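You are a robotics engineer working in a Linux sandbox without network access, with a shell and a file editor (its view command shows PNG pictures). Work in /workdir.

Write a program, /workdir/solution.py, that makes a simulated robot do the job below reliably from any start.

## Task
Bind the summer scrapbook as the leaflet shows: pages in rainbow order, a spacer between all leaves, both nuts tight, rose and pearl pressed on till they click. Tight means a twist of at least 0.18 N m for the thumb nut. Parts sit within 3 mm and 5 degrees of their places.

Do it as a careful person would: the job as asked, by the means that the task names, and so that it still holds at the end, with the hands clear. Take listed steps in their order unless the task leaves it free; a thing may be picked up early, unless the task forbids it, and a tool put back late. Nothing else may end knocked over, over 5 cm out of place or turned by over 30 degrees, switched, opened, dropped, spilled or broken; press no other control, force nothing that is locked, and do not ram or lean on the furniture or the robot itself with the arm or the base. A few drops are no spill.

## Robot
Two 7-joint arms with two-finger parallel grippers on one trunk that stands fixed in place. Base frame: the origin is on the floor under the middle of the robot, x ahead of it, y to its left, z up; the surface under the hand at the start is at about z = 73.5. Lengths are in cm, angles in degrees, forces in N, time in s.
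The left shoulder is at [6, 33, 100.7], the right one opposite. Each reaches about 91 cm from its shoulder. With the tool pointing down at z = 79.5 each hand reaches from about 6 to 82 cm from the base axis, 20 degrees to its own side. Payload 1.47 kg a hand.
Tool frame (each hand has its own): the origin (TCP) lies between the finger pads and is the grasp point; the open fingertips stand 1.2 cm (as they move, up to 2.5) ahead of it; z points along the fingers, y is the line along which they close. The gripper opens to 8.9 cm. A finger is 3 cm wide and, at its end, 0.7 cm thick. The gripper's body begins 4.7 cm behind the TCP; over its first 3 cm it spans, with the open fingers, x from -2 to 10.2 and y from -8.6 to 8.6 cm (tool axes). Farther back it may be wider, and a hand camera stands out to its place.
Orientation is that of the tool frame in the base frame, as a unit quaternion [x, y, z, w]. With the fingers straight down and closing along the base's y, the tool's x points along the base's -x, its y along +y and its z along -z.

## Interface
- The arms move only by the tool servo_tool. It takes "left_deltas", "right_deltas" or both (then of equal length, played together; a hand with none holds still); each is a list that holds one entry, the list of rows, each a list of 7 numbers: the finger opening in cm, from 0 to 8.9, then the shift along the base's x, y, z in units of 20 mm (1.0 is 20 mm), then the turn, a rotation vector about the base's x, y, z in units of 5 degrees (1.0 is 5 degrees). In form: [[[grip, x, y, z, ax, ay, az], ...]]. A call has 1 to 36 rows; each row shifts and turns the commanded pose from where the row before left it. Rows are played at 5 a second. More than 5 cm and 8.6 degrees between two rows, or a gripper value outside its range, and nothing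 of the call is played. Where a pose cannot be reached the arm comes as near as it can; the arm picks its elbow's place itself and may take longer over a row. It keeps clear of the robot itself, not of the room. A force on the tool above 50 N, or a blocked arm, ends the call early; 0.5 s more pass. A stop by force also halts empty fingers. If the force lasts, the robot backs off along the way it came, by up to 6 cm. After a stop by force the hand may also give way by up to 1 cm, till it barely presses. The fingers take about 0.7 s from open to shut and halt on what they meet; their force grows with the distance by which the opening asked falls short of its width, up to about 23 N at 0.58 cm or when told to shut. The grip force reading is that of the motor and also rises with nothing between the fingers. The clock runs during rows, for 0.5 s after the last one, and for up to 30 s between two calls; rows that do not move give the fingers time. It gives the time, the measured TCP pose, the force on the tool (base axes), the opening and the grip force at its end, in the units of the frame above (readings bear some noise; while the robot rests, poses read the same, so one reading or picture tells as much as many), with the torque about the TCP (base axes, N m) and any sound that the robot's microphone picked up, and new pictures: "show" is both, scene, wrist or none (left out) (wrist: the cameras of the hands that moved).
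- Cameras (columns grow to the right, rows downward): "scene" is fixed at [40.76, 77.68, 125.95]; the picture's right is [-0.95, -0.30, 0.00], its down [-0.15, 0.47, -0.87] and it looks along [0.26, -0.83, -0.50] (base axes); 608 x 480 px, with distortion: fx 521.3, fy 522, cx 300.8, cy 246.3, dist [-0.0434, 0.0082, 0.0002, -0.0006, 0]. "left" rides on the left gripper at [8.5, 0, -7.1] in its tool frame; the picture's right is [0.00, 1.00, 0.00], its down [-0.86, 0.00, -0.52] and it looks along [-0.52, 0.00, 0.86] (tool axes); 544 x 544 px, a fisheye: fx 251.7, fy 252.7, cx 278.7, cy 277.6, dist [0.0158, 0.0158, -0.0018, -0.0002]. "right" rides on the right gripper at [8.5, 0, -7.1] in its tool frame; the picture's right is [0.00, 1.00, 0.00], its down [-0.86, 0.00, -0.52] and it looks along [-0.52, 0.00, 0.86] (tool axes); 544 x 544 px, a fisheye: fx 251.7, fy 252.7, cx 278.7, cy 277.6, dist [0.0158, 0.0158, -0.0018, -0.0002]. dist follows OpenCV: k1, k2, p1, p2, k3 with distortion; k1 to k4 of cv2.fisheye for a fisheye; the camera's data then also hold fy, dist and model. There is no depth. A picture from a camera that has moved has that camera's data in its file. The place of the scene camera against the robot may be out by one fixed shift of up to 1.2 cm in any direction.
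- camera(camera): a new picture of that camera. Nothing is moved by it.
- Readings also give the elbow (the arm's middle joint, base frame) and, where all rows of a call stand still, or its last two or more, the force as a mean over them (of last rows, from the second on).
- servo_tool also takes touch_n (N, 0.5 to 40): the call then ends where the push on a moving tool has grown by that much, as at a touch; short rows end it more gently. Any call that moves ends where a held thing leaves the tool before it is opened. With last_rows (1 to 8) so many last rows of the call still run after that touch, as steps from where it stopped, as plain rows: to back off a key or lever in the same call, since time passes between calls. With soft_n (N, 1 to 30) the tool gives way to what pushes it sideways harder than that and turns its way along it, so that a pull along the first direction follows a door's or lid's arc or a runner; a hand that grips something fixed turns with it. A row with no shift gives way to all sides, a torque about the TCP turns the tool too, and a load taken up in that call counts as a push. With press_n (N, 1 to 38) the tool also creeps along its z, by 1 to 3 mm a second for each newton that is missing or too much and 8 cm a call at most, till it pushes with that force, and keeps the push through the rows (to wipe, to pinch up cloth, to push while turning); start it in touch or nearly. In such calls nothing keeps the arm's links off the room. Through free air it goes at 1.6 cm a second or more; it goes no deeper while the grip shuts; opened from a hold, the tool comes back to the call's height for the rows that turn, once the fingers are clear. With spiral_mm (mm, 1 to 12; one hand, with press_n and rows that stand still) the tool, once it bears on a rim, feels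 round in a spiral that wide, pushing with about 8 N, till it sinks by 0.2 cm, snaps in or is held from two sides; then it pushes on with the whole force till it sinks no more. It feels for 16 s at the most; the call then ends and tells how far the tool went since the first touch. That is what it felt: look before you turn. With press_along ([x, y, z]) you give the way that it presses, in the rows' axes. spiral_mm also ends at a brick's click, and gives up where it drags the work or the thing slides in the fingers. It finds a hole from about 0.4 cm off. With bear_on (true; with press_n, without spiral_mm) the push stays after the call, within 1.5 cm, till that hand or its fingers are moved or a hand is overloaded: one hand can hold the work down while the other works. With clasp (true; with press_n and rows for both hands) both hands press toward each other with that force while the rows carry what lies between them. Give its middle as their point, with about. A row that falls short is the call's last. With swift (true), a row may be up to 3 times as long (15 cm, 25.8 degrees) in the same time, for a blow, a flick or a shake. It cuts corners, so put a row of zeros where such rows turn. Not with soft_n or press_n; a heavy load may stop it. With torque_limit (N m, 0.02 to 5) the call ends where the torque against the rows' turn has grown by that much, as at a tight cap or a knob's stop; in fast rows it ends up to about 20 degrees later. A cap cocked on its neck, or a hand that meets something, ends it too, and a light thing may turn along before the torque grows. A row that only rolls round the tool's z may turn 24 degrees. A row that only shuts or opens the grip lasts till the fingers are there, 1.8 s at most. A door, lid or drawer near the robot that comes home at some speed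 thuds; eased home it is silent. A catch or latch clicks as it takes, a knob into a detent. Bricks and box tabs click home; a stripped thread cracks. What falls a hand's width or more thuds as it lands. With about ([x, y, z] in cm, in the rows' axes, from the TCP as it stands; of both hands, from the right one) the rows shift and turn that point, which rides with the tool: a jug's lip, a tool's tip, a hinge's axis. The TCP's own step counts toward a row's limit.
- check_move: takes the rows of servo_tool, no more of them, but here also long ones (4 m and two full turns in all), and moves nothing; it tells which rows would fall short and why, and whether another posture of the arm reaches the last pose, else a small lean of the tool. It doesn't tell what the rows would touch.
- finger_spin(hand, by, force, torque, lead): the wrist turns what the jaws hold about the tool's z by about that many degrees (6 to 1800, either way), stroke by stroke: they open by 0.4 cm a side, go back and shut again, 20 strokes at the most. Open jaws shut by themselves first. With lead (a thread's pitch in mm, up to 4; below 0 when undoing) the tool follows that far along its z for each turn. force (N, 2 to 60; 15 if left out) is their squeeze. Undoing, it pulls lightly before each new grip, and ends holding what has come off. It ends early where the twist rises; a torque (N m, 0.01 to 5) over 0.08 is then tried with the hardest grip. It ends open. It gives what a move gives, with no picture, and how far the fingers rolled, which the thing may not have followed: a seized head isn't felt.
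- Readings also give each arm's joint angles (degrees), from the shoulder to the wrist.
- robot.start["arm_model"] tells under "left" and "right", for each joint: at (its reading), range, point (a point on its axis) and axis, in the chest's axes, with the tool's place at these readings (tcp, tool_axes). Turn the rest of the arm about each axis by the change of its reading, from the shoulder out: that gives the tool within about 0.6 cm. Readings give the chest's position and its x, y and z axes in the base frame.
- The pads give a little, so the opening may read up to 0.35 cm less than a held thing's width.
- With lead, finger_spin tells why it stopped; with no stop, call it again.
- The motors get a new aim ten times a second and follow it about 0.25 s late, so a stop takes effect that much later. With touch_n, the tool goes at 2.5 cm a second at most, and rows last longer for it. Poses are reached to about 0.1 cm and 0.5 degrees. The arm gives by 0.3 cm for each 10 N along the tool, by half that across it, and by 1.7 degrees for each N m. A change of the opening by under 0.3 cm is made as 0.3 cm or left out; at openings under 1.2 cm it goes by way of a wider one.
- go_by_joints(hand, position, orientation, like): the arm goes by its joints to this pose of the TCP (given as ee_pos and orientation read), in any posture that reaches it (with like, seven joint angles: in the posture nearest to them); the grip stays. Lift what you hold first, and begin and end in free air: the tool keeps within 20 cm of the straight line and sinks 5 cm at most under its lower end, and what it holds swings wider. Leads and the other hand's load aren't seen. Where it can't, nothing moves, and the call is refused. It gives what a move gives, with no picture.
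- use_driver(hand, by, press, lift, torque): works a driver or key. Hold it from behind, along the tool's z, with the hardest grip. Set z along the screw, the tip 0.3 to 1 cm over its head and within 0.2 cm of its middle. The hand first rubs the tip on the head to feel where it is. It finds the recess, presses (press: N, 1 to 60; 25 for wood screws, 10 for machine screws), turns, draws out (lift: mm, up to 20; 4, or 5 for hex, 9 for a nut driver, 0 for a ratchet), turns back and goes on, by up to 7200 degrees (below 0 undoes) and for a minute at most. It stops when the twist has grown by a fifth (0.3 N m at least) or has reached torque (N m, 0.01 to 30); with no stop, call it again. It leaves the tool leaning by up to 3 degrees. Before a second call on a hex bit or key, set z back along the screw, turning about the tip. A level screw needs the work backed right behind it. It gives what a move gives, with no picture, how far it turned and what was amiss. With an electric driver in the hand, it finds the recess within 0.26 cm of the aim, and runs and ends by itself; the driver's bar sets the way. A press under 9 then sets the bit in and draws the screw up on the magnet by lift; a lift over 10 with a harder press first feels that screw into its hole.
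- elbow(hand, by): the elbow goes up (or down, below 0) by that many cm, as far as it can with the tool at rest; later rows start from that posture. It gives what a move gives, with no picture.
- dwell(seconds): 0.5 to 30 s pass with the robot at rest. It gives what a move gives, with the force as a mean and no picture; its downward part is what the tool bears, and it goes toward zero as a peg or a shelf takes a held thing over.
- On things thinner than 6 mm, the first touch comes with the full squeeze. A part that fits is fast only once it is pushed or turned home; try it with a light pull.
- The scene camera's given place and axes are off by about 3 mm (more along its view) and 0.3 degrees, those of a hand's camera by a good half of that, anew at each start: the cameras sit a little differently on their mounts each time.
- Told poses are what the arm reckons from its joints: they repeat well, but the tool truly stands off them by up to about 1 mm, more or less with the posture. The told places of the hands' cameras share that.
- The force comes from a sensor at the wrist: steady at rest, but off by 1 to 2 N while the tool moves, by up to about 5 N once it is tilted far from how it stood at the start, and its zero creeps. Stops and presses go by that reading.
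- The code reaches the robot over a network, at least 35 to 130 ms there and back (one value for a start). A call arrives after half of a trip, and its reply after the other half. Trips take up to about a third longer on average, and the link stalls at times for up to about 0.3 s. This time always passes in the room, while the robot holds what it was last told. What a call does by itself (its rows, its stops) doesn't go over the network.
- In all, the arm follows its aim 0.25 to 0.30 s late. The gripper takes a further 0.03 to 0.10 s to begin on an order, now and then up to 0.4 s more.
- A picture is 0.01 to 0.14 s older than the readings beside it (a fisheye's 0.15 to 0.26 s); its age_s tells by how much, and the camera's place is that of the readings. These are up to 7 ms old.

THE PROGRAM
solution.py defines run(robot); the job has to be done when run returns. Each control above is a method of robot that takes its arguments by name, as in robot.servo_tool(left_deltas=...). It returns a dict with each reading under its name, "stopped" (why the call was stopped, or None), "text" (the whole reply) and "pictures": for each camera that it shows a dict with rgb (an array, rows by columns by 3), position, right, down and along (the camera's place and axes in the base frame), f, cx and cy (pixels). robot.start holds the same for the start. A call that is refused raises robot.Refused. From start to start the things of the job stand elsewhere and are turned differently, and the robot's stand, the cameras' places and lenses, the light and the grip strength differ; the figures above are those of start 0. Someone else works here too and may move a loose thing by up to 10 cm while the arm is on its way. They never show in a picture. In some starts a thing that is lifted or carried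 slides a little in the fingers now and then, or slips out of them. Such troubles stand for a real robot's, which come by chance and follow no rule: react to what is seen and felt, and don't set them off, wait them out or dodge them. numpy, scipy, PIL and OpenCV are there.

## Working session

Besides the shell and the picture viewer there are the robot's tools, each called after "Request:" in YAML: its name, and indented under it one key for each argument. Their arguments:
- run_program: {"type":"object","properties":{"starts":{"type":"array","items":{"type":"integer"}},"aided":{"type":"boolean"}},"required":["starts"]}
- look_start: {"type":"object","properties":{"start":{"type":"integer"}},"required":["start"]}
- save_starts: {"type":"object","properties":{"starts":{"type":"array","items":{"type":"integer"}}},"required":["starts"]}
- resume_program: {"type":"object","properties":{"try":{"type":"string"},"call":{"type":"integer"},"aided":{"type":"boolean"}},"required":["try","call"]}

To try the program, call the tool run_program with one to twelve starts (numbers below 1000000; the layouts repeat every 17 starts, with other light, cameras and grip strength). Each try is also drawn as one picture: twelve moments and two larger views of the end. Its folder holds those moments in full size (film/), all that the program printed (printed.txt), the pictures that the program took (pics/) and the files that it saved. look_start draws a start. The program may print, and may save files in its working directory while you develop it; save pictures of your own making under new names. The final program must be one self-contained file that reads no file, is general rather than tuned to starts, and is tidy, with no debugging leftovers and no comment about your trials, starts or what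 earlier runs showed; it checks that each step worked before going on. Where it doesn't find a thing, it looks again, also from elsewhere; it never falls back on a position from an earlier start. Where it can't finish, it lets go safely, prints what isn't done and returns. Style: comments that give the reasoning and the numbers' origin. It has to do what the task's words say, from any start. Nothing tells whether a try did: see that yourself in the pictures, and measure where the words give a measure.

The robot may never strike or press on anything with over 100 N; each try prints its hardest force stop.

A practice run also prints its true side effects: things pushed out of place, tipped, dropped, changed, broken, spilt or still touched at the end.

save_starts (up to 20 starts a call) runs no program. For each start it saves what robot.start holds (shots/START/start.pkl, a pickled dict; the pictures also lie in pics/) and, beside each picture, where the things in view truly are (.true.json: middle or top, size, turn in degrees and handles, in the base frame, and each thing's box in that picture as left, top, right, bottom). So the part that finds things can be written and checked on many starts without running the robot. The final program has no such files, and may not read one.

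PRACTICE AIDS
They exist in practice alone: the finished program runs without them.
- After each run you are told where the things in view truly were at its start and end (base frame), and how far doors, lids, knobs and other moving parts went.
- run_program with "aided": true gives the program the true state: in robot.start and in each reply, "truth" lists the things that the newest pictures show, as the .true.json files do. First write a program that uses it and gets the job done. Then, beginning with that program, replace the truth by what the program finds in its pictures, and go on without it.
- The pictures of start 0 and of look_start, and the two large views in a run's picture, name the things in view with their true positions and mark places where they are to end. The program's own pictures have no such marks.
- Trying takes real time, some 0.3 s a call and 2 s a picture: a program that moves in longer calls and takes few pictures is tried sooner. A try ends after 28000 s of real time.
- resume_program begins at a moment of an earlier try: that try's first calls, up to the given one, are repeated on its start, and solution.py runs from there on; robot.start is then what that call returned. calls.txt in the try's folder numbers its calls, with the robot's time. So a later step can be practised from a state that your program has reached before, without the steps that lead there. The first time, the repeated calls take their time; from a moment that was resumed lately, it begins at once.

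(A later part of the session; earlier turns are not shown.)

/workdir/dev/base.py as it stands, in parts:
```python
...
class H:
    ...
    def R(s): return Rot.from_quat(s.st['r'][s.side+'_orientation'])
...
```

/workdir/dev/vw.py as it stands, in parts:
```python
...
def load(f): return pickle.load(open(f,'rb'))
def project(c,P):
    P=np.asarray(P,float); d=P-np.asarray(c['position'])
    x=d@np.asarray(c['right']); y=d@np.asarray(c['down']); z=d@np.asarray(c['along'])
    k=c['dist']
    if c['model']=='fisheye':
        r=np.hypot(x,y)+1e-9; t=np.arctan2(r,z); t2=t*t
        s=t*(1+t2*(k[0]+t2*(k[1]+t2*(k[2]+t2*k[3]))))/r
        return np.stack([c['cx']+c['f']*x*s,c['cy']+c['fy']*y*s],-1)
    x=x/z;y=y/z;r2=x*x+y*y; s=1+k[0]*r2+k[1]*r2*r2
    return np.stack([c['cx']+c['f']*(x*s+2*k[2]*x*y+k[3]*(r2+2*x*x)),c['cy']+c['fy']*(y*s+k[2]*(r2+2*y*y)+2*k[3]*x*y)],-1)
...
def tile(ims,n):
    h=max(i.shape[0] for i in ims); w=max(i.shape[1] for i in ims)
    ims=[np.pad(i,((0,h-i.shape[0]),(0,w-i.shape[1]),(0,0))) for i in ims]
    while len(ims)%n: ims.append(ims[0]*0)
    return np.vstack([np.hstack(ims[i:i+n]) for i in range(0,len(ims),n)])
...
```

View /workdir/tmp/a.png

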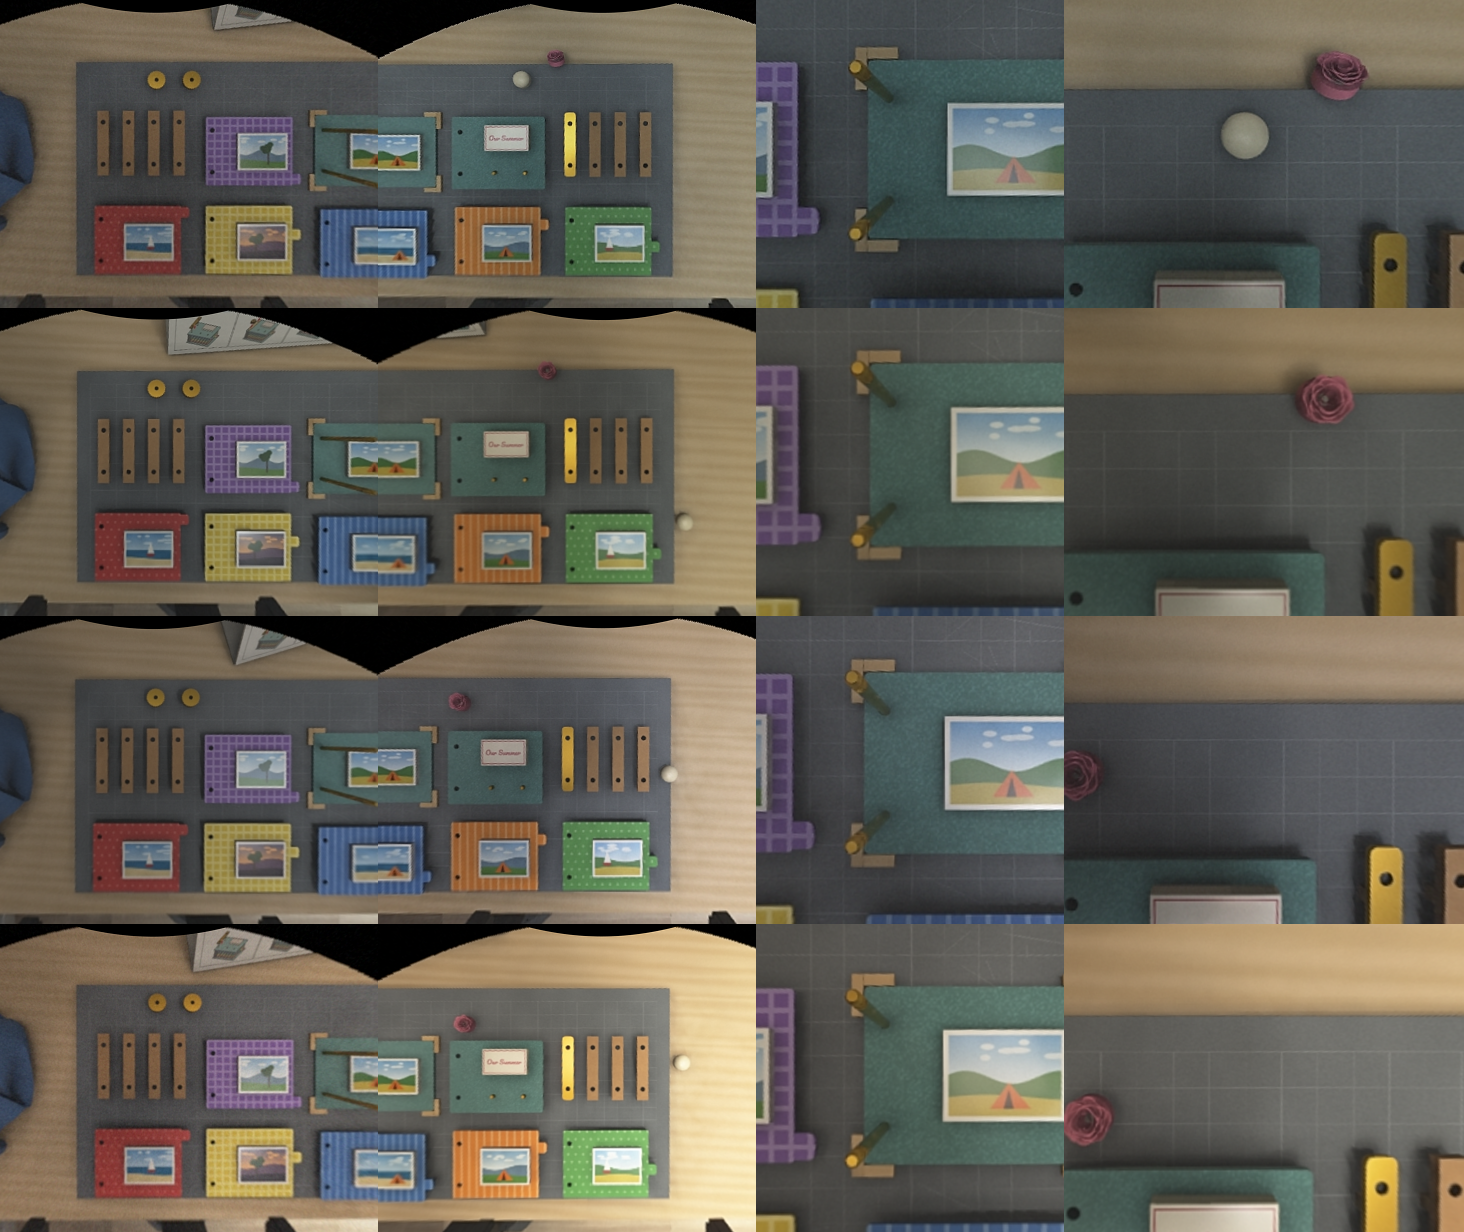

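```bash
cd /workdir/dev; cat > stats.py <<'EOF'
from vw import *
from scipy.spatial.transform import Rotation as Rot
import glob, collections
np.set_printoptions(precision=2,suppress=True,linewidth=150)
OY={0:-5,14:-10,11:-15,3:-10,6:-20}
for side in 'LR':
  for s in (0,14):
    v=[]
    for f in glob.glob('../runs/011_start%d/%s_*.pkl'%(s,side)):
        c=load(f); R=Rot.from_quat(c['q']).as_matrix(); v.append(np.r_[R.T@(c['position']-c['p']),R.T@c['along']*100,R.T@c['right']*100,c['f'],c['cx'],c['cy']])
    print(side,s,np.mean(v,0))
def feat(rgb):
    g=np.log(rgb+4.); return np.stack([g[...,0]-g[...,1],g[...,2]-g[...,1],g.mean(-1)],-1)
def patch(c,x0,x1,y0,y1,z):
    X,Y=np.meshgrid(np.linspace(x0,x1,25),np.linspace(y0,y1,25)); P=np.stack([X,Y,X*0+z],-1); uv=project(c,P)
    if uv[...,1].max()>310 or np.hypot(uv[...,0]-278,uv[...,1]-278).max()>255: return None
    return feat(cv2.remap(c['rgb'],uv[...,0].astype('f'),uv[...,1].astype('f'),1).reshape(-1,3).astype(float))
reg=dict(red=(49.5,57.5,36.8,38.6,75.5),yellow=(49.5,57.5,20.8,22.6,75.5),blue=(49,57,4.3,6.1,75.5),orange=(49.5,57.5,-12.2,-10.4,75.5),green=(49.5,57.5,-28.2,-26.4,75.5),violet=(62.3,70.3,20.8,22.6,75.5),
 teal=(62,63,-4,2,74.8),tanL=(65.5,69.5,35.2,35.8,75.8),tanR=(65.5,69.5,-32.8,-32.2,75.8),bar=(65.5,69.5,-25.6,-25,75.6),table=(60,75,48,50,73.5),tableR=(70,80,-50,-47,73.5))
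mats=[(73,78,36,42,74.4),(73,78,10,22,74.4),(74,78,-5,5,74.4),(59.5,61.5,-38,-27,74.4),(59.5,61.5,28,40,74.4),(73,76,-40,-36,74.4)]
acc=collections.defaultdict(list)
for s,oy in OY.items():
    for f in sorted(glob.glob('../runs/011_start%d/*.pkl'%s)):
        c=load(f); m=[patch(c,a,b,y0+oy,y1+oy,z) for a,b,y0,y1,z in mats]; m=[x for x in m if x is not None]
        if not m: continue
        m=np.median(np.vstack(m),0); acc['mat%d%s'%(s,c['side'][0])].append(np.r_[m,np.median(feat(c['rgb'][470:520,200:360].reshape(-1,3)*1.),0)-m])
        for k,(a,b,y0,y1,z) in reg.items():
            p=patch(c,a,b,y0+oy,y1+oy,z)
            if p is not None: acc[k].append(np.r_[p.mean(0)-m,p.std(0)])
for k,v in sorted(acc.items()):
    v=np.array(v); print(k,len(v),v.mean(0),'sd',v.std(0)[:3],'min',v.min(0)[:3],'max',v.max(0)[:3])
EOF
python3 stats.py
```

```text
L 0 [  8.42  -0.14  -7.04 -51.8   -0.12  85.54   0.   100.     0.14 251.7  278.7  277.6 ]
L 14 [  8.42  -0.13  -7.07 -51.64   0.21  85.63   0.17 100.    -0.14 251.7  278.7  277.6 ]
R 0 [  8.46   0.15  -7.01 -51.71  -0.09  85.59  -0.04 100.     0.08 251.7  278.7  277.6 ]
R 14 [  8.47   0.16  -7.   -51.64   0.18  85.63   0.1  100.    -0.15 251.7  278.7  277.6 ]
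bar 20 [ 0.18 -0.79  0.35  0.02  0.04  0.06] sd [0.07 0.15 0.33] min [ 0.01 -0.97 -0.22] max [ 0.27 -0.34  0.89]
blue 20 [-0.24  0.29  0.16  0.04  0.04  0.09] sd [0.02 0.02 0.15] min [-0.27  0.23 -0.09] max [-0.19  0.32  0.4 ]
green 15 [-0.36 -0.5   0.17  0.02  0.03  0.05] sd [0.02 0.02 0.14] min [-0.4  -0.53 -0.02] max [-0.34 -0.47  0.49]
mat0l 6 [ 0.    0.02  4.37  0.07 -0.08  0.19] sd [0.  0.  0.1] min [0.   0.01 4.23] max [0.   0.02 4.47]
mat0r 7 [ 0.02 -0.03  4.56  0.08 -0.1   0.13] sd [0.01 0.01 0.14] min [ 0.01 -0.05  4.37] max [ 0.04 -0.02  4.78]
mat11l 6 [-0.04  0.01  4.28  0.06 -0.07  0.25] sd [0.01 0.01 0.09] min [-0.05  0.    4.14] max [-0.03  0.02  4.37]
mat11r 7 [-0.02 -0.05  4.39  0.06 -0.08  0.24] sd [0.01 0.01 0.14] min [-0.03 -0.06  4.17] max [ 0.   -0.04  4.66]
mat14l 6 [-0.02  0.02  4.26  0.07 -0.07  0.31] sd [0.01 0.01 0.11] min [-0.03  0.    4.12] max [-0.01  0.03  4.37]
mat14r 7 [-0.08  0.04  4.33  0.07 -0.09  0.22] sd [0.   0.   0.12] min [-0.08  0.03  4.15] max [-0.07  0.04  4.51]
mat3l 6 [-0.02  0.02  4.23  0.07 -0.07  0.14] sd [0.01 0.   0.1 ] min [-0.03  0.01  4.16] max [-0.02  0.02  4.44]
mat3r 7 [-0.02  0.05  4.5   0.09 -0.11  0.  ] sd [0.01 0.01 0.15] min [-0.04  0.03  4.23] max [-0.01  0.06  4.73]
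mat6l 6 [ 0.02 -0.01  4.31  0.06 -0.07  0.25] sd [0.01 0.01 0.12] min [ 0.01 -0.01  4.15] max [0.03 0.01 4.51]
mat6r 7 [ 0.01 -0.05  4.7   0.07 -0.08  0.02] sd [0.01 0.01 0.12] min [ 0.   -0.06  4.47] max [ 0.02 -0.04  4.86]
orange 20 [ 0.42 -0.54  0.21  0.03  0.06  0.07] sd [0.03 0.03 0.16] min [ 0.35 -0.62 -0.07] max [ 0.46 -0.49  0.6 ]
red 17 [ 0.79 -0.06 -0.02  0.09  0.02  0.08] sd [0.07 0.01 0.08] min [ 0.53 -0.07 -0.11] max [ 0.86 -0.05  0.12]
table 5 [ 0.16 -0.23  0.23  0.01  0.02  0.08] sd [0.   0.01 0.02] min [ 0.15 -0.23  0.2 ] max [ 0.16 -0.22  0.26]
tableR 1 [ 0.15 -0.23  0.46  0.01  0.01  0.03] sd [0. 0. 0.] min [ 0.15 -0.23  0.46] max [ 0.15 -0.23  0.46]
tanL 20 [ 0.25 -0.32  0.19  0.01  0.01  0.02] sd [0.01 0.02 0.08] min [ 0.22 -0.34  0.1 ] max [ 0.27 -0.27  0.35]
tanR 15 [ 0.25 -0.33  0.24  0.01  0.01  0.02] sd [0.01 0.02 0.11] min [ 0.22 -0.35  0.07] max [ 0.27 -0.29  0.41]
teal 40 [-0.21 -0.05  0.    0.03  0.02  0.06] sd [0.03 0.02 0.19] min [-0.27 -0.11 -0.36] max [-0.15 -0.03  0.35]
violet 20 [0.21 0.32 0.27 0.04 0.06 0.1 ] sd [0.01 0.02 0.1 ] min [0.18 0.29 0.04] max [0.25 0.37 0.44]
yellow 15 [ 0.13 -0.61  0.42  0.01  0.09  0.07] sd [0.01 0.03 0.11] min [ 0.1  -0.67  0.26] max [ 0.15 -0.56  0.65]
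```

```bash
cd /workdir/dev; mkdir -p src; cat > src/10_geometry.py <<'EOF'
import copy

import cv2
import numpy as np
from scipy.spatial.transform import Rotation

# ---------------------------------------------------------------------------
# Geometry. Poses are 4 x 4 matrices; lengths are in cm, angles in degrees.
# ---------------------------------------------------------------------------

UP = np.array([0.0, 0.0, 1.0])


def norm(v):
    return float(np.linalg.norm(v))


def unit(v):
    v = np.asarray(v, float)
    return v / (np.linalg.norm(v, axis=-1, keepdims=True) + 1e-12)


def turn(vector):
    """The rotation matrix of a rotation vector."""
    return Rotation.from_rotvec(np.asarray(vector, float), degrees=True).as_matrix()


def turn_vector(matrix):
    return Rotation.from_matrix(matrix).as_rotvec(degrees=True)


def turn_between(a, b):
    """The shortest rotation vector that takes direction a to direction b."""
    axis = np.cross(a, b)
    return unit(axis) * np.degrees(np.arctan2(norm(axis), np.dot(a, b)))


def pose(position=(0, 0, 0), axes=np.eye(3)):
    result = np.eye(4)
    result[:3, :3], result[:3, 3] = axes, position
    return result


def inverse(frame):
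    return pose(-frame[:3, :3].T @ frame[:3, 3], frame[:3, :3].T)


def apply(frame, points):
    return np.asarray(points, float) @ frame[:3, :3].T + frame[:3, 3]


def shifted(frame, shift):
    return pose(frame[:3, 3] + shift, frame[:3, :3])


def at_height(frame, z):
    return shifted(frame, UP * (z - frame[2, 3]))


def nudged(frame, step):
    """The frame shifted by step[:3] and turned about its own origin by step[3:6]."""
    return pose(frame[:3, 3] + step[:3], turn(step[3:6]) @ frame[:3, :3])


def tilt_of(frame):
    return float(np.degrees(np.arccos(np.clip(frame[2, 2], -1, 1))))


def levelled(frame):
    return pose(frame[:3, 3], turn(turn_between(frame[:3, 2], UP)) @ frame[:3, :3])


def yaw_of(frame):
    return float(np.degrees(np.arctan2(frame[1, 0], frame[0, 0])))


def wrapped(angle):
    return (angle + 180) % 360 - 180


def apart(a, b):
    """The distance between two frames as seen from above."""
    return norm(a[:2, 3] - b[:2, 3])


def circle(count):
    angle = np.arange(count) * 2 * np.pi / count
    return np.stack([np.cos(angle), np.sin(angle), 0 * angle], 1)


def box_points(xs, ys, zs, step):
    """A grid of points that fills a box, its corners included."""
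    spans = [np.linspace(a, b, int(np.ceil(abs(b - a) / step)) + 1) for a, b in (xs, ys, zs)]
    return np.stack(np.meshgrid(*spans), -1).reshape(-1, 3)


EOF
cat > src/20_parts.py <<'EOF'
# ---------------------------------------------------------------------------
# The kit. Sizes were measured on the parts with the hand cameras.
# ---------------------------------------------------------------------------

POST_SPAN = 6.0      # between the two posts, and between the holes of every flat part
HOLE_RADIUS = 0.35
POST_RADIUS = 0.26
POST_HEIGHT = 7.05   # over the back cover's face
THREAD_LENGTH = 1.2  # the thinner end of a post; the shaft under it makes a ledge
MAT_THICKNESS = 0.9

# Colours as (ln R/G, ln B/G) against the grey mat, which cancels light and colour cast.
PAINTS = {
    "red": (0.79, -0.06), "orange": (0.42, -0.54), "yellow": (0.13, -0.61),
    "green": (-0.36, -0.50), "blue": (-0.24, 0.29), "violet": (0.21, 0.32),
    "teal": (-0.21, -0.05), "tan": (0.25, -0.33), "brass": (0.19, -0.76),
    "rose": (0.55, 0.12), "pearl": (0.03, -0.14), "white": (0.05, -0.05),
}


def likeness(tint, paint):
    """How well tints (two colour ratios and the brightness against the mat) suit a paint, 0 to 1."""
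    target = np.array(PAINTS[paint])
    along = unit(target)
    miss = tint[..., :2] - target
    # Gloss and shade change a colour's strength far more than its hue.
    strength = (miss @ along) / (0.035 + (0.12 if paint == "tan" else 0.27) * norm(target))
    hue = (miss @ [-along[1], along[0]]) / (0.035 + 0.06 * norm(target))
    like = np.exp(-0.5 * (strength ** 2 + hue ** 2))
    if paint in ("white", "pearl"):
        like = like * np.clip((tint[..., 2] - 0.1) / 0.25, 0, 1)
    return like


def rectangle_edges(xs, ys, z, spare):
    """Points and outward normals along a rectangle, leaving out `spare` at the corners."""
    points, normals = [], []
    for end, sign in ((0, -1), (1, 1)):
        along_y = box_points((xs[end],) * 2, (ys[0] + spare, ys[1] - spare), (z, z), 0.25)
        along_x = box_points((xs[0] + spare, xs[1] - spare), (ys[end],) * 2, (z, z), 0.25)
        points += [along_y, along_x]
        normals += [np.tile([sign, 0.0, 0.0], (len(along_y), 1)), np.tile([0.0, sign, 0.0], (len(along_x), 1))]
    return np.vstack(points), np.vstack(normals)


class Flat:
    """A strip or a leaf. Its origin lies on its upper face midway between the holes, x runs
    through the holes and y points to the spine. A leaf bears a raised block (photo or title)."""

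    def __init__(self, name, paint, width, ys, thickness, block=None, corner=0.25):
        self.name, self.paint, self.thickness, self.block = name, paint, thickness, block
        self.xs, self.ys = (-width / 2, width / 2), ys
        self.zs = (-thickness, block[2] if block else 0.0)
        self.middle = np.array([0.0, np.mean(ys), 0.0])
        self.radius = norm([width / 2, (ys[1] - ys[0]) / 2])
        self.yaws = np.arange(0, 360 if block else 180, 5)
        rim = circle(20)
        self.rims = [(*rectangle_edges(self.xs, ys, 0, corner), thickness, paint)]
        self.rims += [(rim * HOLE_RADIUS + [x, 0, 0], -rim, 0.0, paint) for x in (-POST_SPAN / 2, POST_SPAN / 2)]
        if block:
            self.rims.append((*rectangle_edges(*block, 0.25), block[2], "white"))
        face = box_points((0.3 - width / 2, width / 2 - 0.3), (ys[0] + 0.3, ys[1] - 0.3), (0, 0), 0.5)
        bare = np.hypot(abs(face[:, 0]) - POST_SPAN / 2, face[:, 1]) > 0.6
        if block:
            bare &= ((abs(face[:, 0] - np.mean(block[0])) > np.ptp(block[0]) / 2 + 0.5)
                     | (abs(face[:, 1] - np.mean(block[1])) > np.ptp(block[1]) / 2 + 0.5))
        self.face = face[bare]

    def outlines(self, eye):
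        """The edges as seen from `eye`: points, tangents, outward normals, visible wall, paint."""
        for points, normals, wall, paint in self.rims:
            facing = np.sum((eye - points) * normals, 1) > 0
            yield points, np.cross(UP, normals), normals, wall * facing, paint


def silhouette(points, eye, step):
    """The outline of a convex cloud as seen from `eye`: points, tangents and outward normals."""
    ahead = unit(points.mean(0) - eye)
    across = unit(np.cross(ahead, [0.83, 0.55, 0.09]))
    rays = points - eye
    flat = np.stack([rays @ across, rays @ np.cross(ahead, across)], 1) / (rays @ ahead)[:, None]
    order = cv2.convexHull((flat * 1000).astype(np.float32), returnPoints=False)[:, 0]
    order = np.append(order, order[0])
    lengths = np.linalg.norm(np.diff(flat[order], axis=0), axis=1) * norm(points.mean(0) - eye)
    run = np.append(0, np.cumsum(lengths))
    stops = np.arange(0, run[-1], step)

    def along(s):
        return np.stack([np.interp(s % run[-1], run, points[order, i]) for i in range(3)], 1)

    outline = along(stops)
    tangents = unit(along(stops + step / 2) - along(stops - step / 2))
    normals = unit(np.cross(tangents, outline - eye))
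    normals *= np.sign(np.sum(normals * (outline - points.mean(0)), 1))[:, None]
    return outline, tangents, normals


class Round:
    """A nut or an ornament, given by rings (radius, height). Its origin is the middle of its foot."""

    block = None
    yaws = (0,)

    def __init__(self, name, paint, rings, bore=0.0):
        self.name, self.paint, self.bore = name, paint, bore
        self.radius = max(r for r, _ in rings)
        self.xs = self.ys = (-self.radius, self.radius)
        self.zs = (0.0, rings[-1][1])
        self.middle = UP * self.zs[1] / 2
        self.cloud = np.vstack([circle(48) * r + UP * z for r, z in rings])
        self.face = np.vstack([circle(12) * self.radius * k for k in (0.4, 0.7)]) + UP * 0.75 * self.zs[1]

    def outlines(self, eye):
        points, tangents, normals = silhouette(self.cloud, eye, 0.12)
        yield points, tangents, normals, np.zeros(len(points)), self.paint
        if self.bore:
            rim = circle(20)
            yield rim * self.bore + UP * self.zs[int(eye[2] > 0)], np.cross(UP, rim), -rim, np.zeros(20), self.paint


class Posts:
    """What shows of the two posts over a stack that is `covered` high, in the back cover's frame."""

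    def __init__(self, covered):
        self.covered = covered
        self.middle = UP * (covered + POST_HEIGHT) / 2
        rings = ((POST_RADIUS, covered - 1), (POST_RADIUS, POST_HEIGHT - 0.08), (POST_RADIUS - 0.07, POST_HEIGHT))
        self.cloud = np.vstack([circle(32) * r + UP * z for r, z in rings])

    def outlines(self, eye):
        for x in (-POST_SPAN / 2, POST_SPAN / 2):
            points, tangents, normals = silhouette(self.cloud + [x, 0, 0], eye, 0.05)
            shows = points[:, 2] > self.covered + 0.2
            yield points[shows], tangents[shows], normals[shows], np.zeros(shows.sum()), "brass"


PHOTO = ((-2.6, 2.6), (-10.4, -3.4), 0.6)
BACK = Flat("back cover", "teal", 10.4, (-12.2, 1.2), 0.3, PHOTO)
FRONT = Flat("front cover", "teal", 10.4, (-12.2, 1.2), 0.3, ((0.5, 4.2), (-10.3, -3.9), 0.6))
PAGES = [Flat(paint + " page", paint, 9.8, (-11.5, 0.9), 0.2, PHOTO)
         for paint in ("red", "orange", "yellow", "green", "blue", "violet")]
SPACER = Flat("spacer", "tan", 9.2, (-0.8, 0.8), 0.6, corner=0.15)
BAR = Flat("binding bar", "brass", 9.2, (-0.8, 0.8), 0.4, corner=0.5)
NUT = Round("thumb nut", "brass", ((1.28, 0), (1.28, 1.4)), bore=0.28)
ROSE = Round("rose", "rose", ((1.1, 0), (1.1, 0.9), (1.3, 1.5), (0.7, 1.9)))
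PEARL = Round("pearl", "pearl", ((1.1, 0), (1.1, 0.9), (0.95, 1.25), (0.55, 1.5), (0.05, 1.6)))


EOF
cat > src/30_vision.py <<'EOF'
# ---------------------------------------------------------------------------
# Seeing: a template search finds a part, a fit of its edges gives its pose.
# ---------------------------------------------------------------------------

def finger_reach(gap):
    """How far the fingertips stand ahead of the TCP: they swing on 5.5 cm links."""
    return np.sqrt(5.5 ** 2 - ((gap - 1.75) / 2) ** 2) - 3.0


def tint_of(rgb):
    level = np.log(rgb + 4.0)
    return np.stack([level[..., 0] - level[..., 1], level[..., 2] - level[..., 1], level.mean(-1)], -1)


def sample(image, pixels):
    """The image at pixel positions given as an array of shape (rows, columns, 2)."""
    pixels = pixels.astype(np.float32)
    return cv2.remap(image, pixels[..., 0], pixels[..., 1], cv2.INTER_LINEAR)


class View:
    """A picture of a hand camera. `mount` corrects the camera's told place."""

    def __init__(self, picture, tool, gap, mount, grey=None):
        self.lens = picture
        axes = np.array([picture["right"], picture["down"], picture["along"]], float).T
        self.told = pose(picture["position"], Rotation.from_matrix(axes).as_matrix())
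        self.camera, self.tool = self.told @ mount, tool
        self.rgb = cv2.GaussianBlur(np.asarray(picture["rgb"], np.float32), (0, 0), 0.6)
        self.clear = self._clear_pixels(gap)
        self.grey = self._mat_tint(grey)

    def _clear_pixels(self, gap):
        """1 where the picture shows neither the lens's rim nor the gripper."""
        clear = np.zeros(self.rgb.shape[:2], np.uint8)
        cv2.circle(clear, (int(self.lens["cx"]), int(self.lens["cy"])), int(1.1 * self.lens["f"]), 1, -1)
        tip, half = finger_reach(gap), gap / 2
        boxes = [((-2, 2.1), (-9, 9), (-5.2, -4.6))]
        for side in (-1, 1):
            boxes += [((-1.6, 1.6), (side * (half - 0.1), side * (half + 1.0)), (tip - 2, tip + 0.1)),
                      ((-1.6, 1.6), (side * (half - 0.1), side * (half + 1.7)), (tip - 4, tip - 1.4)),
                      ((-1.9, 1.9), (side * (half - 0.1), side * (half + 4.5)), (-5, tip - 3.8))]
        for box in boxes:
            pixels = self.project(apply(self.tool, box_points(*box, 2.0)))
            cv2.fillConvexPoly(clear, cv2.convexHull(pixels.astype(np.int32)), 0)
        return clear.astype(np.float32)

    def _mat_tint(self, grey):
        """The mat's tint. A camera keeps its colour cast, but its exposure changes."""
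        tints = tint_of(self.rgb[::3, ::3][self.clear[::3, ::3] > 0])
        if grey is None:
            grey = np.zeros(2)
            for width in (0.14, 0.08, 0.05, 0.04):
                grey = np.median(tints[np.linalg.norm(tints[:, :2] - grey, axis=1) < width, :2], 0)
        near = np.linalg.norm(tints[:, :2] - grey, axis=1) < 0.04
        # With no mat in sight, the wood stands in for it; it is about a third lighter.
        return np.append(grey, np.median(tints[near, 2]) if near.mean() > 0.08 else np.median(tints[:, 2]) - 0.3)

    def from_tool(self):
        """The same picture with the tool's frame as the world, to measure a held thing."""
        view = copy.copy(self)
        view.camera, view.tool = inverse(self.tool) @ self.camera, np.eye(4)
        return view

    def project(self, points, camera=None):
        x, y, z = np.moveaxis(apply(inverse(self.camera if camera is None else camera), points), -1, 0)
        off_axis = np.hypot(x, y) + 1e-9
        angle = np.minimum(np.arctan2(off_axis, z), 1.7)
        k, square = self.lens["dist"], angle ** 2
        scale = angle * (1 + square * (k[0] + square * (k[1] + square * (k[2] + square * k[3])))) / off_axis
        return np.stack([self.lens["cx"] + self.lens["f"] * x * scale,
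                         self.lens["cy"] + self.lens["fy"] * y * scale], -1)

    def tints(self, pixels):
        return tint_of(sample(self.rgb, pixels)) - self.grey

    def shows(self, pixels):
        return sample(self.clear, pixels) > 0.99


class Edges:
    """Where a shape's edges lie in a view, each sought up to `reach` cm from where `frame` puts it."""

    STEP = 0.5  # pixels between the samples across an edge

    def __init__(self, view, shape, frame, reach):
        eye = apply(inverse(frame), view.camera[:3, 3])
        span = max(2.5, reach * view.lens["f"] / norm(eye - shape.middle))
        found = [self._seek(view, frame, span, *outline) for outline in shape.outlines(eye) if len(outline[0])]
        self.view = view
        self.points, self.pixels, self.normals, self.weights, self.seen = (np.concatenate(f) for f in zip(*found))

    def _seek(self, view, frame, span, points, tangents, outward, wall, paint):
        pixels = view.project(apply(frame, points))
        along = unit(view.project(apply(frame, points + 0.02 * tangents)) - pixels)
        normals = np.stack([along[:, 1], -along[:, 0]], 1)
        normals *= np.sign(np.sum(normals * (view.project(apply(frame, points + 0.02 * outward)) - pixels), 1))[:, None]
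        count = int(span / self.STEP) + 4
        offsets = np.arange(-count, count + 1) * self.STEP
        lines = pixels[:, None] + offsets[None, :, None] * normals[:, None]
        colour = sum(sample(view.rgb, lines + k * along[:, None]) for k in (-1, 0, 1)) / 3
        like = likeness(tint_of(colour) - view.grey, paint)
        slope = np.linalg.norm(colour[:, 4:] - colour[:, :-4], axis=2) / np.exp(view.grey[2])
        before, here, after = slope[:, 1:-3], slope[:, 2:-2], slope[:, 3:-1]
        inside, outside = like[:, :-8], like[:, 8:]
        offsets = offsets[4:-4]
        # The true edge is a peak of the slope with the part's paint on its inner side only.
        merit = (np.sqrt(here) * (0.15 + inside) * np.where(inside > outside, 1, 0.3)
                 * np.exp(-0.7 * (offsets / span) ** 2) * ((here >= before) & (here > after) & (here > 0.06)))
        rows, best = np.arange(len(points)), merit.argmax(1)
        a, b, c = before[rows, best], here[rows, best], after[rows, best]
        place = offsets[best] + self.STEP * np.clip(0.5 * (a - c) / np.minimum(a - 2 * b + c, -1e-9), -1, 1)
        # A wall that shows beside an edge blurs into it, so such an edge counts for less.
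        blur = abs(np.sum((view.project(apply(frame, points - wall[:, None] * UP)) - pixels) * normals, 1))
        seen = view.shows(lines[:, [count - 4, count + 4]]).all(1)
        pixels = pixels + place[:, None] * normals
        usable = seen & (merit[rows, best] > 0) & view.shows(pixels[:, None])[:, 0]
        return points, pixels, normals, usable * np.minimum(1, b / 0.2) / (1 + np.minimum(blur, 2.5)), seen

    def misses(self, frame, camera=None):
        """By how many pixels each found edge lies outside the shape's."""
        return np.sum((self.pixels - self.view.project(apply(frame, self.points), camera)) * self.normals, 1)


def solve(misses, weights, start, spreads, width):
    """Robust Gauss-Newton. Misses far over `width` pixels are outliers; `spreads` is how far
    each unknown is expected to lie from zero."""
    x = np.array(start, float)
    for _ in range(3):
        miss = misses(x)
        slopes = np.stack([(misses(x + step) - miss) / 1e-3 for step in 1e-3 * np.eye(len(x))], 1)
        trust = weights ** 2 / (1 + (miss / width) ** 2) ** 2
        x -= np.linalg.solve(slopes.T @ (slopes * trust[:, None]) + np.diag(spreads ** -2.0),
                             slopes.T @ (trust * miss) + x / spreads ** 2)
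    return x


class Sighting:
    """A shape's pose fitted to its edges in some views, starting from `frame`. `spreads` says how
    far it may shift (x, y, z) and turn (about x, y, z); `reach` how far off the guess may be."""

    def __init__(self, shape, frame, views, spreads, reach=0.6):
        centre = pose(shape.middle)

        def moved(x):
            return nudged(frame @ centre, x) @ inverse(centre)

        # The seventh unknown is how many pixels blur and glare have grown the shape all round.
        x, spreads = np.zeros(7), np.append(spreads, 0.15)
        for share, width in ((1, 8), (0.7, 4), (0.4, 2), (0.2, 1.2), (0.1, 1)):
            edges = [Edges(view, shape, moved(x), share * reach) for view in views]
            weights = np.concatenate([e.weights for e in edges])

            def misses(x):
                return np.concatenate([e.misses(moved(x)) for e in edges]) - x[6]

            x = solve(misses, weights, x, spreads, width)
        seen = np.concatenate([e.seen for e in edges])
        self.shape, self.frame = shape, moved(x)
        self.middle = apply(self.frame, shape.middle)
        self.in_view = seen.mean()
        self.support = np.sum((weights > 0) & (abs(misses(x)) < 1.3)) / max(seen.sum(), 1)


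def paint_share(shape, frame, view):
    """How much of the shape's face has its paint, were it at `frame`."""
    pixels = view.project(apply(frame, shape.face))[:, None]
    shown = view.shows(pixels)
    return float(likeness(view.tints(pixels), shape.paint)[shown].mean()) if shown.any() else 0.0


class TopView:
    """A view laid flat on the level plane at height z; rows run along x, columns along y."""

    def __init__(self, view, centre, half, z, cell=0.2):
        self.cell, self.z, self.corner = cell, z, np.asarray(centre[:2]) - half
        steps = np.arange(int(2 * half / cell) + 1) * cell
        x, y = np.meshgrid(self.corner[0] + steps, self.corner[1] + steps, indexing="ij")
        self.points = np.stack([x, y, np.full_like(x, z)], -1)
        pixels = view.project(self.points)
        self.rgb, self.shown = sample(view.rgb, pixels), view.shows(pixels)
        self.tints = tint_of(self.rgb) - view.grey
        self.rgb = self.rgb / np.float32(np.exp(view.grey[2]))

    def edge_field(self):
        """Each edge's direction as a doubled angle, so that light to dark equals dark to light."""
        gx, gy = (cv2.Sobel(self.rgb, cv2.CV_32F, *order) / 8 for order in ((0, 1), (1, 0)))
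        field = np.stack([(gx * gx - gy * gy).sum(2), (2 * gx * gy).sum(2)], -1)
        field /= (gx * gx + gy * gy).sum(2)[..., None] + 0.1 ** 2
        inner = cv2.erode(self.shown.astype(np.uint8), np.ones((3, 3), np.uint8))
        return cv2.GaussianBlur(field * inner[..., None], (0, 0), 0.8)


def likely_poses(shape, view, centre, half, z, count):
    """Level poses, with the middle at height z near `centre`, whose paint and outline suit the view."""
    top = TopView(view, centre, half + shape.radius + 0.4, z)
    like = (likeness(top.tints, shape.paint) * top.shown).astype(np.float32)
    if (like > 0.4).sum() < len(shape.face):
        return []
    layers = [like, *np.moveaxis(top.edge_field(), -1, 0).copy()]
    rims = list(shape.outlines(shape.middle + 100 * UP))
    rim, outward = (np.vstack([r[i] for r in rims]) for i in (0, 2))
    around = rims[0][0] + 0.5 * rims[0][2]
    size = int(shape.radius / top.cell) + 4

    def stamp(points, values, axes):
        cells = np.rint((points - shape.middle) @ axes.T / top.cell).astype(int) + size
        kernel = np.zeros((2 * size + 1,) * 2, np.float32)
        np.add.at(kernel, (cells[:, 0], cells[:, 1]), values / len(points))
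        return kernel

    scores = []
    for yaw in shape.yaws:
        axes = turn(UP * yaw)
        nx, ny, _ = (outward @ axes.T).T
        kernels = (stamp(shape.face, 1.0, axes) - stamp(around, 0.6, axes),
                   stamp(rim, nx * nx - ny * ny, axes), stamp(rim, 2 * nx * ny, axes))
        paint, *lines = (cv2.filter2D(layer, -1, kernel, borderType=cv2.BORDER_CONSTANT)
                         for layer, kernel in zip(layers, kernels))
        scores.append(np.maximum(paint, 0) * (0.15 + np.maximum(sum(lines), 0)))
    score, which = np.max(scores, 0), np.argmax(scores, 0)
    score[(abs(top.points[..., :2] - centre[:2]) > half).any(-1)] = 0
    poses = []
    while len(poses) < count and score.max() > 0.05:
        cell = np.unravel_index(score.argmax(), score.shape)
        frame = pose(top.points[cell], turn(UP * shape.yaws[which[cell]])) @ pose(-shape.middle)
        poses.append(frame)
        x, y, _ = np.moveaxis(apply(inverse(frame), top.points), -1, 0)
        score[(abs(x) < shape.xs[1] + 0.4) & (y > shape.ys[0] - 0.4) & (y < shape.ys[1] + 0.4)] = 0
    return poses


def camera_mount(sightings, views):
    """The correction of a camera's told place under which all views agree on where the parts lie."""
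    x = np.zeros(7 + 6 * len(sightings))
    # The mount is said to be off by about 2 mm and 0.2 degrees.
    spreads = np.array([0.2] * 6 + [0.15] + [2, 2, 2, 5, 5, 5] * len(sightings))

    def frames(x):
        return [nudged(s.frame, step) for s, step in zip(sightings, x[7:].reshape(-1, 6))]

    for reach, width in ((0.6, 8), (0.4, 4), (0.25, 2), (0.1, 1), (0.1, 1)):
        for view in views:
            view.camera = view.told @ nudged(np.eye(4), x)
        edges = [[Edges(view, s.shape, frame, reach) for view in views] for s, frame in zip(sightings, frames(x))]

        def misses(x):
            mount = nudged(np.eye(4), x)
            return np.concatenate([e.misses(frame, e.view.told @ mount)
                                   for row, frame in zip(edges, frames(x)) for e in row]) - x[6]

        x = solve(misses, np.concatenate([e.weights for row in edges for e in row]), x, spreads, width)
    return nudged(np.eye(4), x)


EOF
cat > t1.py <<'EOF'
import glob,time,sys
for f in sorted(glob.glob('/workdir/dev/src/[123]*.py')): exec(open(f).read())
import vw
np.set_printoptions(precision=3,suppress=True,linewidth=170)
OY={0:-5,14:-10,11:-15,3:-10,6:-20}
def mk(f,mount=np.eye(4),grey=None):
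    c=vw.load(f); return View(c,pose(c['p'],Rotation.from_quat(c['q']).as_matrix()),c['gap'],mount,grey)
def draw(view,items,scale=3,half=None):
    im=cv2.resize(np.asarray(view.lens['rgb']),None,fx=scale,fy=scale,interpolation=cv2.INTER_CUBIC).copy()
    allp=[]
    for shape,frame in items:
        e=Edges(view,shape,frame,0.05); m=e.misses(frame); P=view.project(apply(frame,e.points)); allp.append(P)
        for p,mm,w,sn in zip(P,m,e.weights,e.seen):
            col=(0,0,255) if not sn else (0,255,0) if w>0 and abs(mm)<1.3 else (255,0,0)
            cv2.circle(im,tuple(np.rint((p+.5)*scale-.5).astype(int)),1 if scale>2 else 0,col,-1)
    if half:
        c=np.clip(np.vstack(allp).mean(0),half,544-half).astype(int); im=im[(c[1]-half)*scale:(c[1]+half)*scale,(c[0]-half)*scale:(c[0]+half)*scale]
    return im
if __name__=='__main__':
  for s in (0,6):
    d='../runs/011_start%d/'%s
    for n in ('L_s0','R_s0'):
        v=mk(d+n+'.pkl'); print(s,n,v.grey)
        for sh in PAGES+[BACK,FRONT,SPACER,BAR,NUT,ROSE,PEARL]:
            t=time.time(); ps=likely_poses(sh,v,v.camera[:3,3]-[4,0,0],28,75.5,6 if sh is SPACER else 3); t1=time.time()-t
            for p in ps:
                t=time.time();g=Sighting(sh,p,[v],[1,1,.5,3,3,5])
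                if g.support>.55: print('  ',sh.name,g.middle,'yaw %.1f tilt %.1f sup %.2f vis %.2f paint %.2f  t %.2f %.2f'%(yaw_of(g.frame),tilt_of(g.frame),g.support,g.in_view,paint_share(sh,g.frame,v),t1,time.time()-t))
EOF
python3 t1.py
```

```text
0 L_s0 [-0.001  0.018  4.46 ]
   red page [53.529 29.441 75.329] yaw 0.1 tilt 1.2 sup 0.98 vis 1.00 paint 0.95  t 0.88 0.02
   red page [53.239 21.631 74.697] yaw 178.2 tilt 6.8 sup 0.75 vis 1.00 paint 0.25  t 0.88 0.02
   yellow page [53.61  13.449 75.38 ] yaw 0.2 tilt 0.9 sup 0.99 vis 1.00 paint 0.89  t 0.87 0.02
   yellow page [54.152 21.989 76.399] yaw -178.0 tilt 2.8 sup 0.73 vis 1.00 paint 0.48  t 0.87 0.02
   yellow page [60.894 13.528 75.121] yaw 0.3 tilt 5.5 sup 0.77 vis 1.00 paint 0.30  t 0.87 0.02
   blue page [53.112 -0.906 75.355] yaw 0.1 tilt 0.9 sup 0.63 vis 1.00 paint 0.67  t 0.90 0.02
   violet page [66.376 13.458 75.378] yaw 0.1 tilt 0.3 sup 0.99 vis 1.00 paint 0.93  t 0.88 0.02
   violet page [58.776 13.755 75.809] yaw -0.8 tilt 1.7 sup 0.64 vis 1.00 paint 0.32  t 0.88 0.02
   back cover [66.41  -1.764 74.961] yaw 0.2 tilt 1.7 sup 0.72 vis 1.00 paint 0.65  t 0.95 0.02
   front cover [64.854 -0.669 75.703] yaw -90.4 tilt 2.4 sup 0.56 vis 1.00 paint 0.50  t 0.96 0.02
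   spacer [67.543 23.54  75.549] yaw 0.1 tilt 0.2 sup 1.00 vis 1.00 paint 0.95  t 0.70 0.01
   spacer [67.548 27.154 75.575] yaw 0.1 tilt 0.8 sup 1.00 vis 1.00 paint 0.94  t 0.70 0.01
   spacer [67.535 30.763 75.518] yaw 0.1 tilt 0.5 sup 1.00 vis 1.00 paint 0.95  t 0.70 0.01
   spacer [67.516 34.386 75.476] yaw 0.1 tilt 0.5 sup 1.00 vis 1.00 paint 0.95  t 0.70 0.01
   binding bar [49.846 12.161 75.758] yaw 90.9 tilt 1.8 sup 0.88 vis 1.00 paint 0.69  t 0.69 0.01
   binding bar [53.242 18.377 75.45 ] yaw 0.9 tilt 2.7 sup 0.84 vis 1.00 paint 0.76  t 0.69 0.01
   binding bar [57.623 15.004 75.739] yaw 85.0 tilt 1.4 sup 0.68 vis 1.00 paint 0.72  t 0.69 0.01
   thumb nut [76.739 21.601 74.561] yaw -7.5 tilt 8.4 sup 1.00 vis 1.00 paint 0.77  t 0.03 0.01
   thumb nut [76.767 26.744 74.394] yaw 2.5 tilt 8.0 sup 1.00 vis 1.00 paint 0.77  t 0.03 0.01
   thumb nut [57.457  8.824 75.251] yaw -0.3 tilt 0.9 sup 0.73 vis 1.00 paint 0.70  t 0.03 0.01
   pearl [44.084 -1.284 75.844] yaw -0.0 tilt 0.4 sup 0.61 vis 1.00 paint 0.57  t 0.03 0.01
   pearl [41.275  2.087 75.71 ] yaw -0.0 tilt 0.4 sup 0.60 vis 0.33 paint 0.00  t 0.03 0.01
   pearl [44.002 12.415 75.661] yaw 0.2 tilt 0.6 sup 0.72 vis 0.58 paint 0.33  t 0.03 0.01
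0 R_s0 [ 0.026 -0.032  4.54 ]
   orange page [ 53.755 -19.568  75.69 ] yaw -0.7 tilt 1.4 sup 1.00 vis 1.00 paint 0.83  t 0.92 0.02
   orange page [ 53.314 -10.617  75.265] yaw -177.5 tilt 1.8 sup 0.68 vis 1.00 paint 0.42  t 0.92 0.02
   green page [ 53.688 -35.569  75.704] yaw -0.1 tilt 1.6 sup 0.99 vis 1.00 paint 0.94  t 0.84 0.02
   green page [ 53.962 -27.426  76.24 ] yaw 179.5 tilt 1.3 sup 0.62 vis 1.00 paint 0.49  t 0.84 0.02
   blue page [53.536 -7.619 76.12 ] yaw 177.4 tilt 5.8 sup 0.64 vis 1.00 paint 0.42  t 0.87 0.02
   back cover [ 71.647 -19.191  76.021] yaw 90.3 tilt 9.7 sup 0.66 vis 1.00 paint 0.78  t 0.92 0.02
   back cover [66.581 -6.497 75.203] yaw -179.5 tilt 4.6 sup 0.75 vis 1.00 paint 0.61  t 0.92 0.02
   front cover [ 71.575 -18.757  75.703] yaw 90.7 tilt 6.1 sup 0.94 vis 1.00 paint 0.90  t 0.90 0.02
   spacer [ 67.684 -40.965  75.811] yaw -0.3 tilt 0.8 sup 1.00 vis 1.00 paint 0.97  t 0.67 0.01
   spacer [ 67.705 -37.326  75.888] yaw -0.3 tilt 0.5 sup 1.00 vis 1.00 paint 0.97  t 0.67 0.01
   spacer [ 67.7   -33.71   75.855] yaw -0.3 tilt 0.1 sup 1.00 vis 1.00 paint 0.97  t 0.67 0.01
   binding bar [ 67.717 -30.095  75.752] yaw -0.1 tilt 0.2 sup 1.00 vis 1.00 paint 0.49  t 0.68 0.01
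   binding bar [ 51.655 -36.221  75.264] yaw 90.1 tilt 0.3 sup 0.60 vis 1.00 paint 0.30  t 0.68 0.01
   rose [ 76.132 -44.768  74.77 ] yaw 8.3 tilt 3.1 sup 0.90 vis 1.00 paint 0.96  t 0.03 0.01
   pearl [75.995 -8.064 75.264] yaw -0.3 tilt 0.8 sup 0.71 vis 1.00 paint 0.54  t 0.03 0.01
   pearl [ 68.693 -60.346  75.611] yaw 0.1 tilt 0.3 sup 0.65 vis 1.00 paint 0.70  t 0.03 0.01
   pearl [ 75.354 -14.799  75.514] yaw -0.2 tilt 0.2 sup 0.58 vis 1.00 paint 0.36  t 0.03 0.01
6 L_s0 [ 0.028 -0.011  4.408]
   red page [53.706 14.242 75.459] yaw 0.1 tilt 0.8 sup 0.99 vis 1.00 paint 0.92  t 0.89 0.02
   red page [54.094  6.344 76.152] yaw -0.2 tilt 2.1 sup 0.75 vis 1.00 paint 0.27  t 0.89 0.02
   yellow page [53.795 -1.753 75.448] yaw 0.4 tilt 1.3 sup 0.99 vis 1.00 paint 0.82  t 0.84 0.02
   yellow page [54.22   6.383 76.321] yaw 179.3 tilt 3.4 sup 0.72 vis 1.00 paint 0.46  t 0.84 0.02
   yellow page [60.993 -2.155 74.301] yaw 1.0 tilt 6.1 sup 0.66 vis 1.00 paint 0.30  t 0.84 0.02
   blue page [ 53.452 -15.784  75.679] yaw -1.0 tilt 2.1 sup 0.66 vis 1.00 paint 0.63  t 0.82 0.02
   violet page [66.536 -1.763 75.488] yaw 0.1 tilt 0.5 sup 1.00 vis 1.00 paint 0.91  t 0.85 0.02
   violet page [66.542  6.512 76.512] yaw -179.6 tilt 7.1 sup 0.63 vis 1.00 paint 0.49  t 0.85 0.02
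   violet page [73.994 -1.21  76.764] yaw 0.8 tilt 4.1 sup 0.60 vis 1.00 paint 0.33  t 0.85 0.02
   back cover [ 66.57  -16.713  75.05 ] yaw -0.2 tilt 1.8 sup 0.70 vis 1.00 paint 0.59  t 0.89 0.02
   back cover [63.998 -8.366 75.737] yaw -179.2 tilt 2.4 sup 0.58 vis 1.00 paint 0.34  t 0.89 0.02
   front cover [ 65.053 -15.75   75.548] yaw -90.5 tilt 3.4 sup 0.59 vis 1.00 paint 0.48  t 0.90 0.02
   front cover [64.012 -8.715 75.82 ] yaw -179.1 tilt 3.3 sup 0.58 vis 1.00 paint 0.32  t 0.90 0.02
   spacer [67.721  8.33  75.705] yaw 0.0 tilt 0.6 sup 1.00 vis 1.00 paint 0.91  t 0.67 0.01
   spacer [67.705 11.938 75.74 ] yaw 0.2 tilt 0.7 sup 1.00 vis 1.00 paint 0.89  t 0.67 0.01
   spacer [67.706 15.555 75.69 ] yaw 0.1 tilt 0.7 sup 1.00 vis 1.00 paint 0.90  t 0.67 0.01
   spacer [67.698 19.174 75.708] yaw 0.2 tilt 0.8 sup 1.00 vis 1.00 paint 0.88  t 0.67 0.01
   binding bar [49.866 -3.258 75.593] yaw 90.6 tilt 0.9 sup 0.87 vis 1.00 paint 0.60  t 0.68 0.01
   binding bar [53.417  4.138 75.274] yaw 0.1 tilt 1.5 sup 0.89 vis 1.00 paint 0.42  t 0.68 0.01
   binding bar [57.548 -2.921 75.96 ] yaw 90.8 tilt 3.0 sup 0.77 vis 1.00 paint 0.68  t 0.68 0.01
   thumb nut [76.899  6.381 74.797] yaw -7.0 tilt 7.0 sup 0.99 vis 1.00 paint 0.69  t 0.03 0.01
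   thumb nut [76.959 11.515 74.616] yaw -4.6 tilt 8.0 sup 1.00 vis 1.00 paint 0.71  t 0.03 0.01
   thumb nut [57.444 -6.575 75.071] yaw -0.4 tilt 1.2 sup 0.67 vis 1.00 paint 0.66  t 0.03 0.01
   pearl [ 45.049 -15.803  75.437] yaw 0.1 tilt 0.2 sup 0.59 vis 1.00 paint 0.94  t 0.03 0.01
   pearl [44.105 -9.487 75.479] yaw 0.0 tilt 0.6 sup 0.75 vis 0.59 paint 0.73  t 0.03 0.01
6 R_s0 [ 0.009 -0.047  4.652]
   orange page [ 53.35  -34.549  75.06 ] yaw -0.5 tilt 1.4 sup 1.00 vis 1.00 paint 0.82  t 0.87 0.02
   orange page [ 53.087 -25.948  75.058] yaw -177.2 tilt 1.0 sup 0.68 vis 1.00 paint 0.42  t 0.87 0.02
   green page [ 53.341 -50.563  75.048] yaw 0.1 tilt 1.0 sup 0.99 vis 1.00 paint 0.94  t 0.82 0.02
   green page [ 53.646 -42.454  75.669] yaw 179.6 tilt 1.3 sup 0.65 vis 1.00 paint 0.49  t 0.82 0.02
   blue page [ 53.181 -22.082  75.658] yaw 177.3 tilt 6.1 sup 0.81 vis 1.00 paint 0.51  t 0.84 0.02
   back cover [ 66.134 -34.726  75.24 ] yaw 0.1 tilt 0.3 sup 0.78 vis 1.00 paint 0.86  t 0.93 0.02
   back cover [ 66.154 -23.211  74.744] yaw 179.7 tilt 1.8 sup 0.57 vis 1.00 paint 0.66  t 0.93 0.02
   front cover [ 66.098 -34.711  75.221] yaw -0.1 tilt 1.2 sup 0.93 vis 1.00 paint 0.92  t 0.88 0.02
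   spacer [ 67.35  -52.273  75.258] yaw 0.1 tilt 0.6 sup 1.00 vis 1.00 paint 0.98  t 0.67 0.01
   spacer [ 67.345 -48.655  75.24 ] yaw -0.0 tilt 0.4 sup 1.00 vis 1.00 paint 0.98  t 0.67 0.01
   spacer [ 67.35  -55.876  75.295] yaw 0.1 tilt 0.8 sup 1.00 vis 1.00 paint 0.98  t 0.67 0.01
   spacer [ 79.685 -28.546  75.419] yaw 89.9 tilt 0.3 sup 0.64 vis 0.80 paint 0.42  t 0.67 0.01
   spacer [ 53.419 -40.847  75.768] yaw 171.0 tilt 3.1 sup 0.61 vis 1.00 paint 0.26  t 0.67 0.01
   binding bar [ 67.36  -45.059  75.169] yaw -0.0 tilt 0.4 sup 1.00 vis 1.00 paint 0.67  t 0.69 0.01
   binding bar [ 62.118 -45.253  75.19 ] yaw 3.7 tilt 2.2 sup 0.58 vis 1.00 paint 0.34  t 0.69 0.01
   thumb nut [ 64.972 -21.693  75.315] yaw 1.5 tilt 2.8 sup 0.67 vis 1.00 paint 0.28  t 0.03 0.01
   rose [ 73.856 -29.832  74.735] yaw -0.4 tilt 0.7 sup 0.97 vis 1.00 paint 0.92  t 0.03 0.01
   pearl [ 68.086 -61.948  74.832] yaw 10.4 tilt 1.9 sup 1.00 vis 1.00 paint 0.80  t 0.03 0.01
   pearl [ 68.585 -74.749  75.626] yaw 0.0 tilt 0.4 sup 0.56 vis 1.00 paint 0.69  t 0.03 0.01
```

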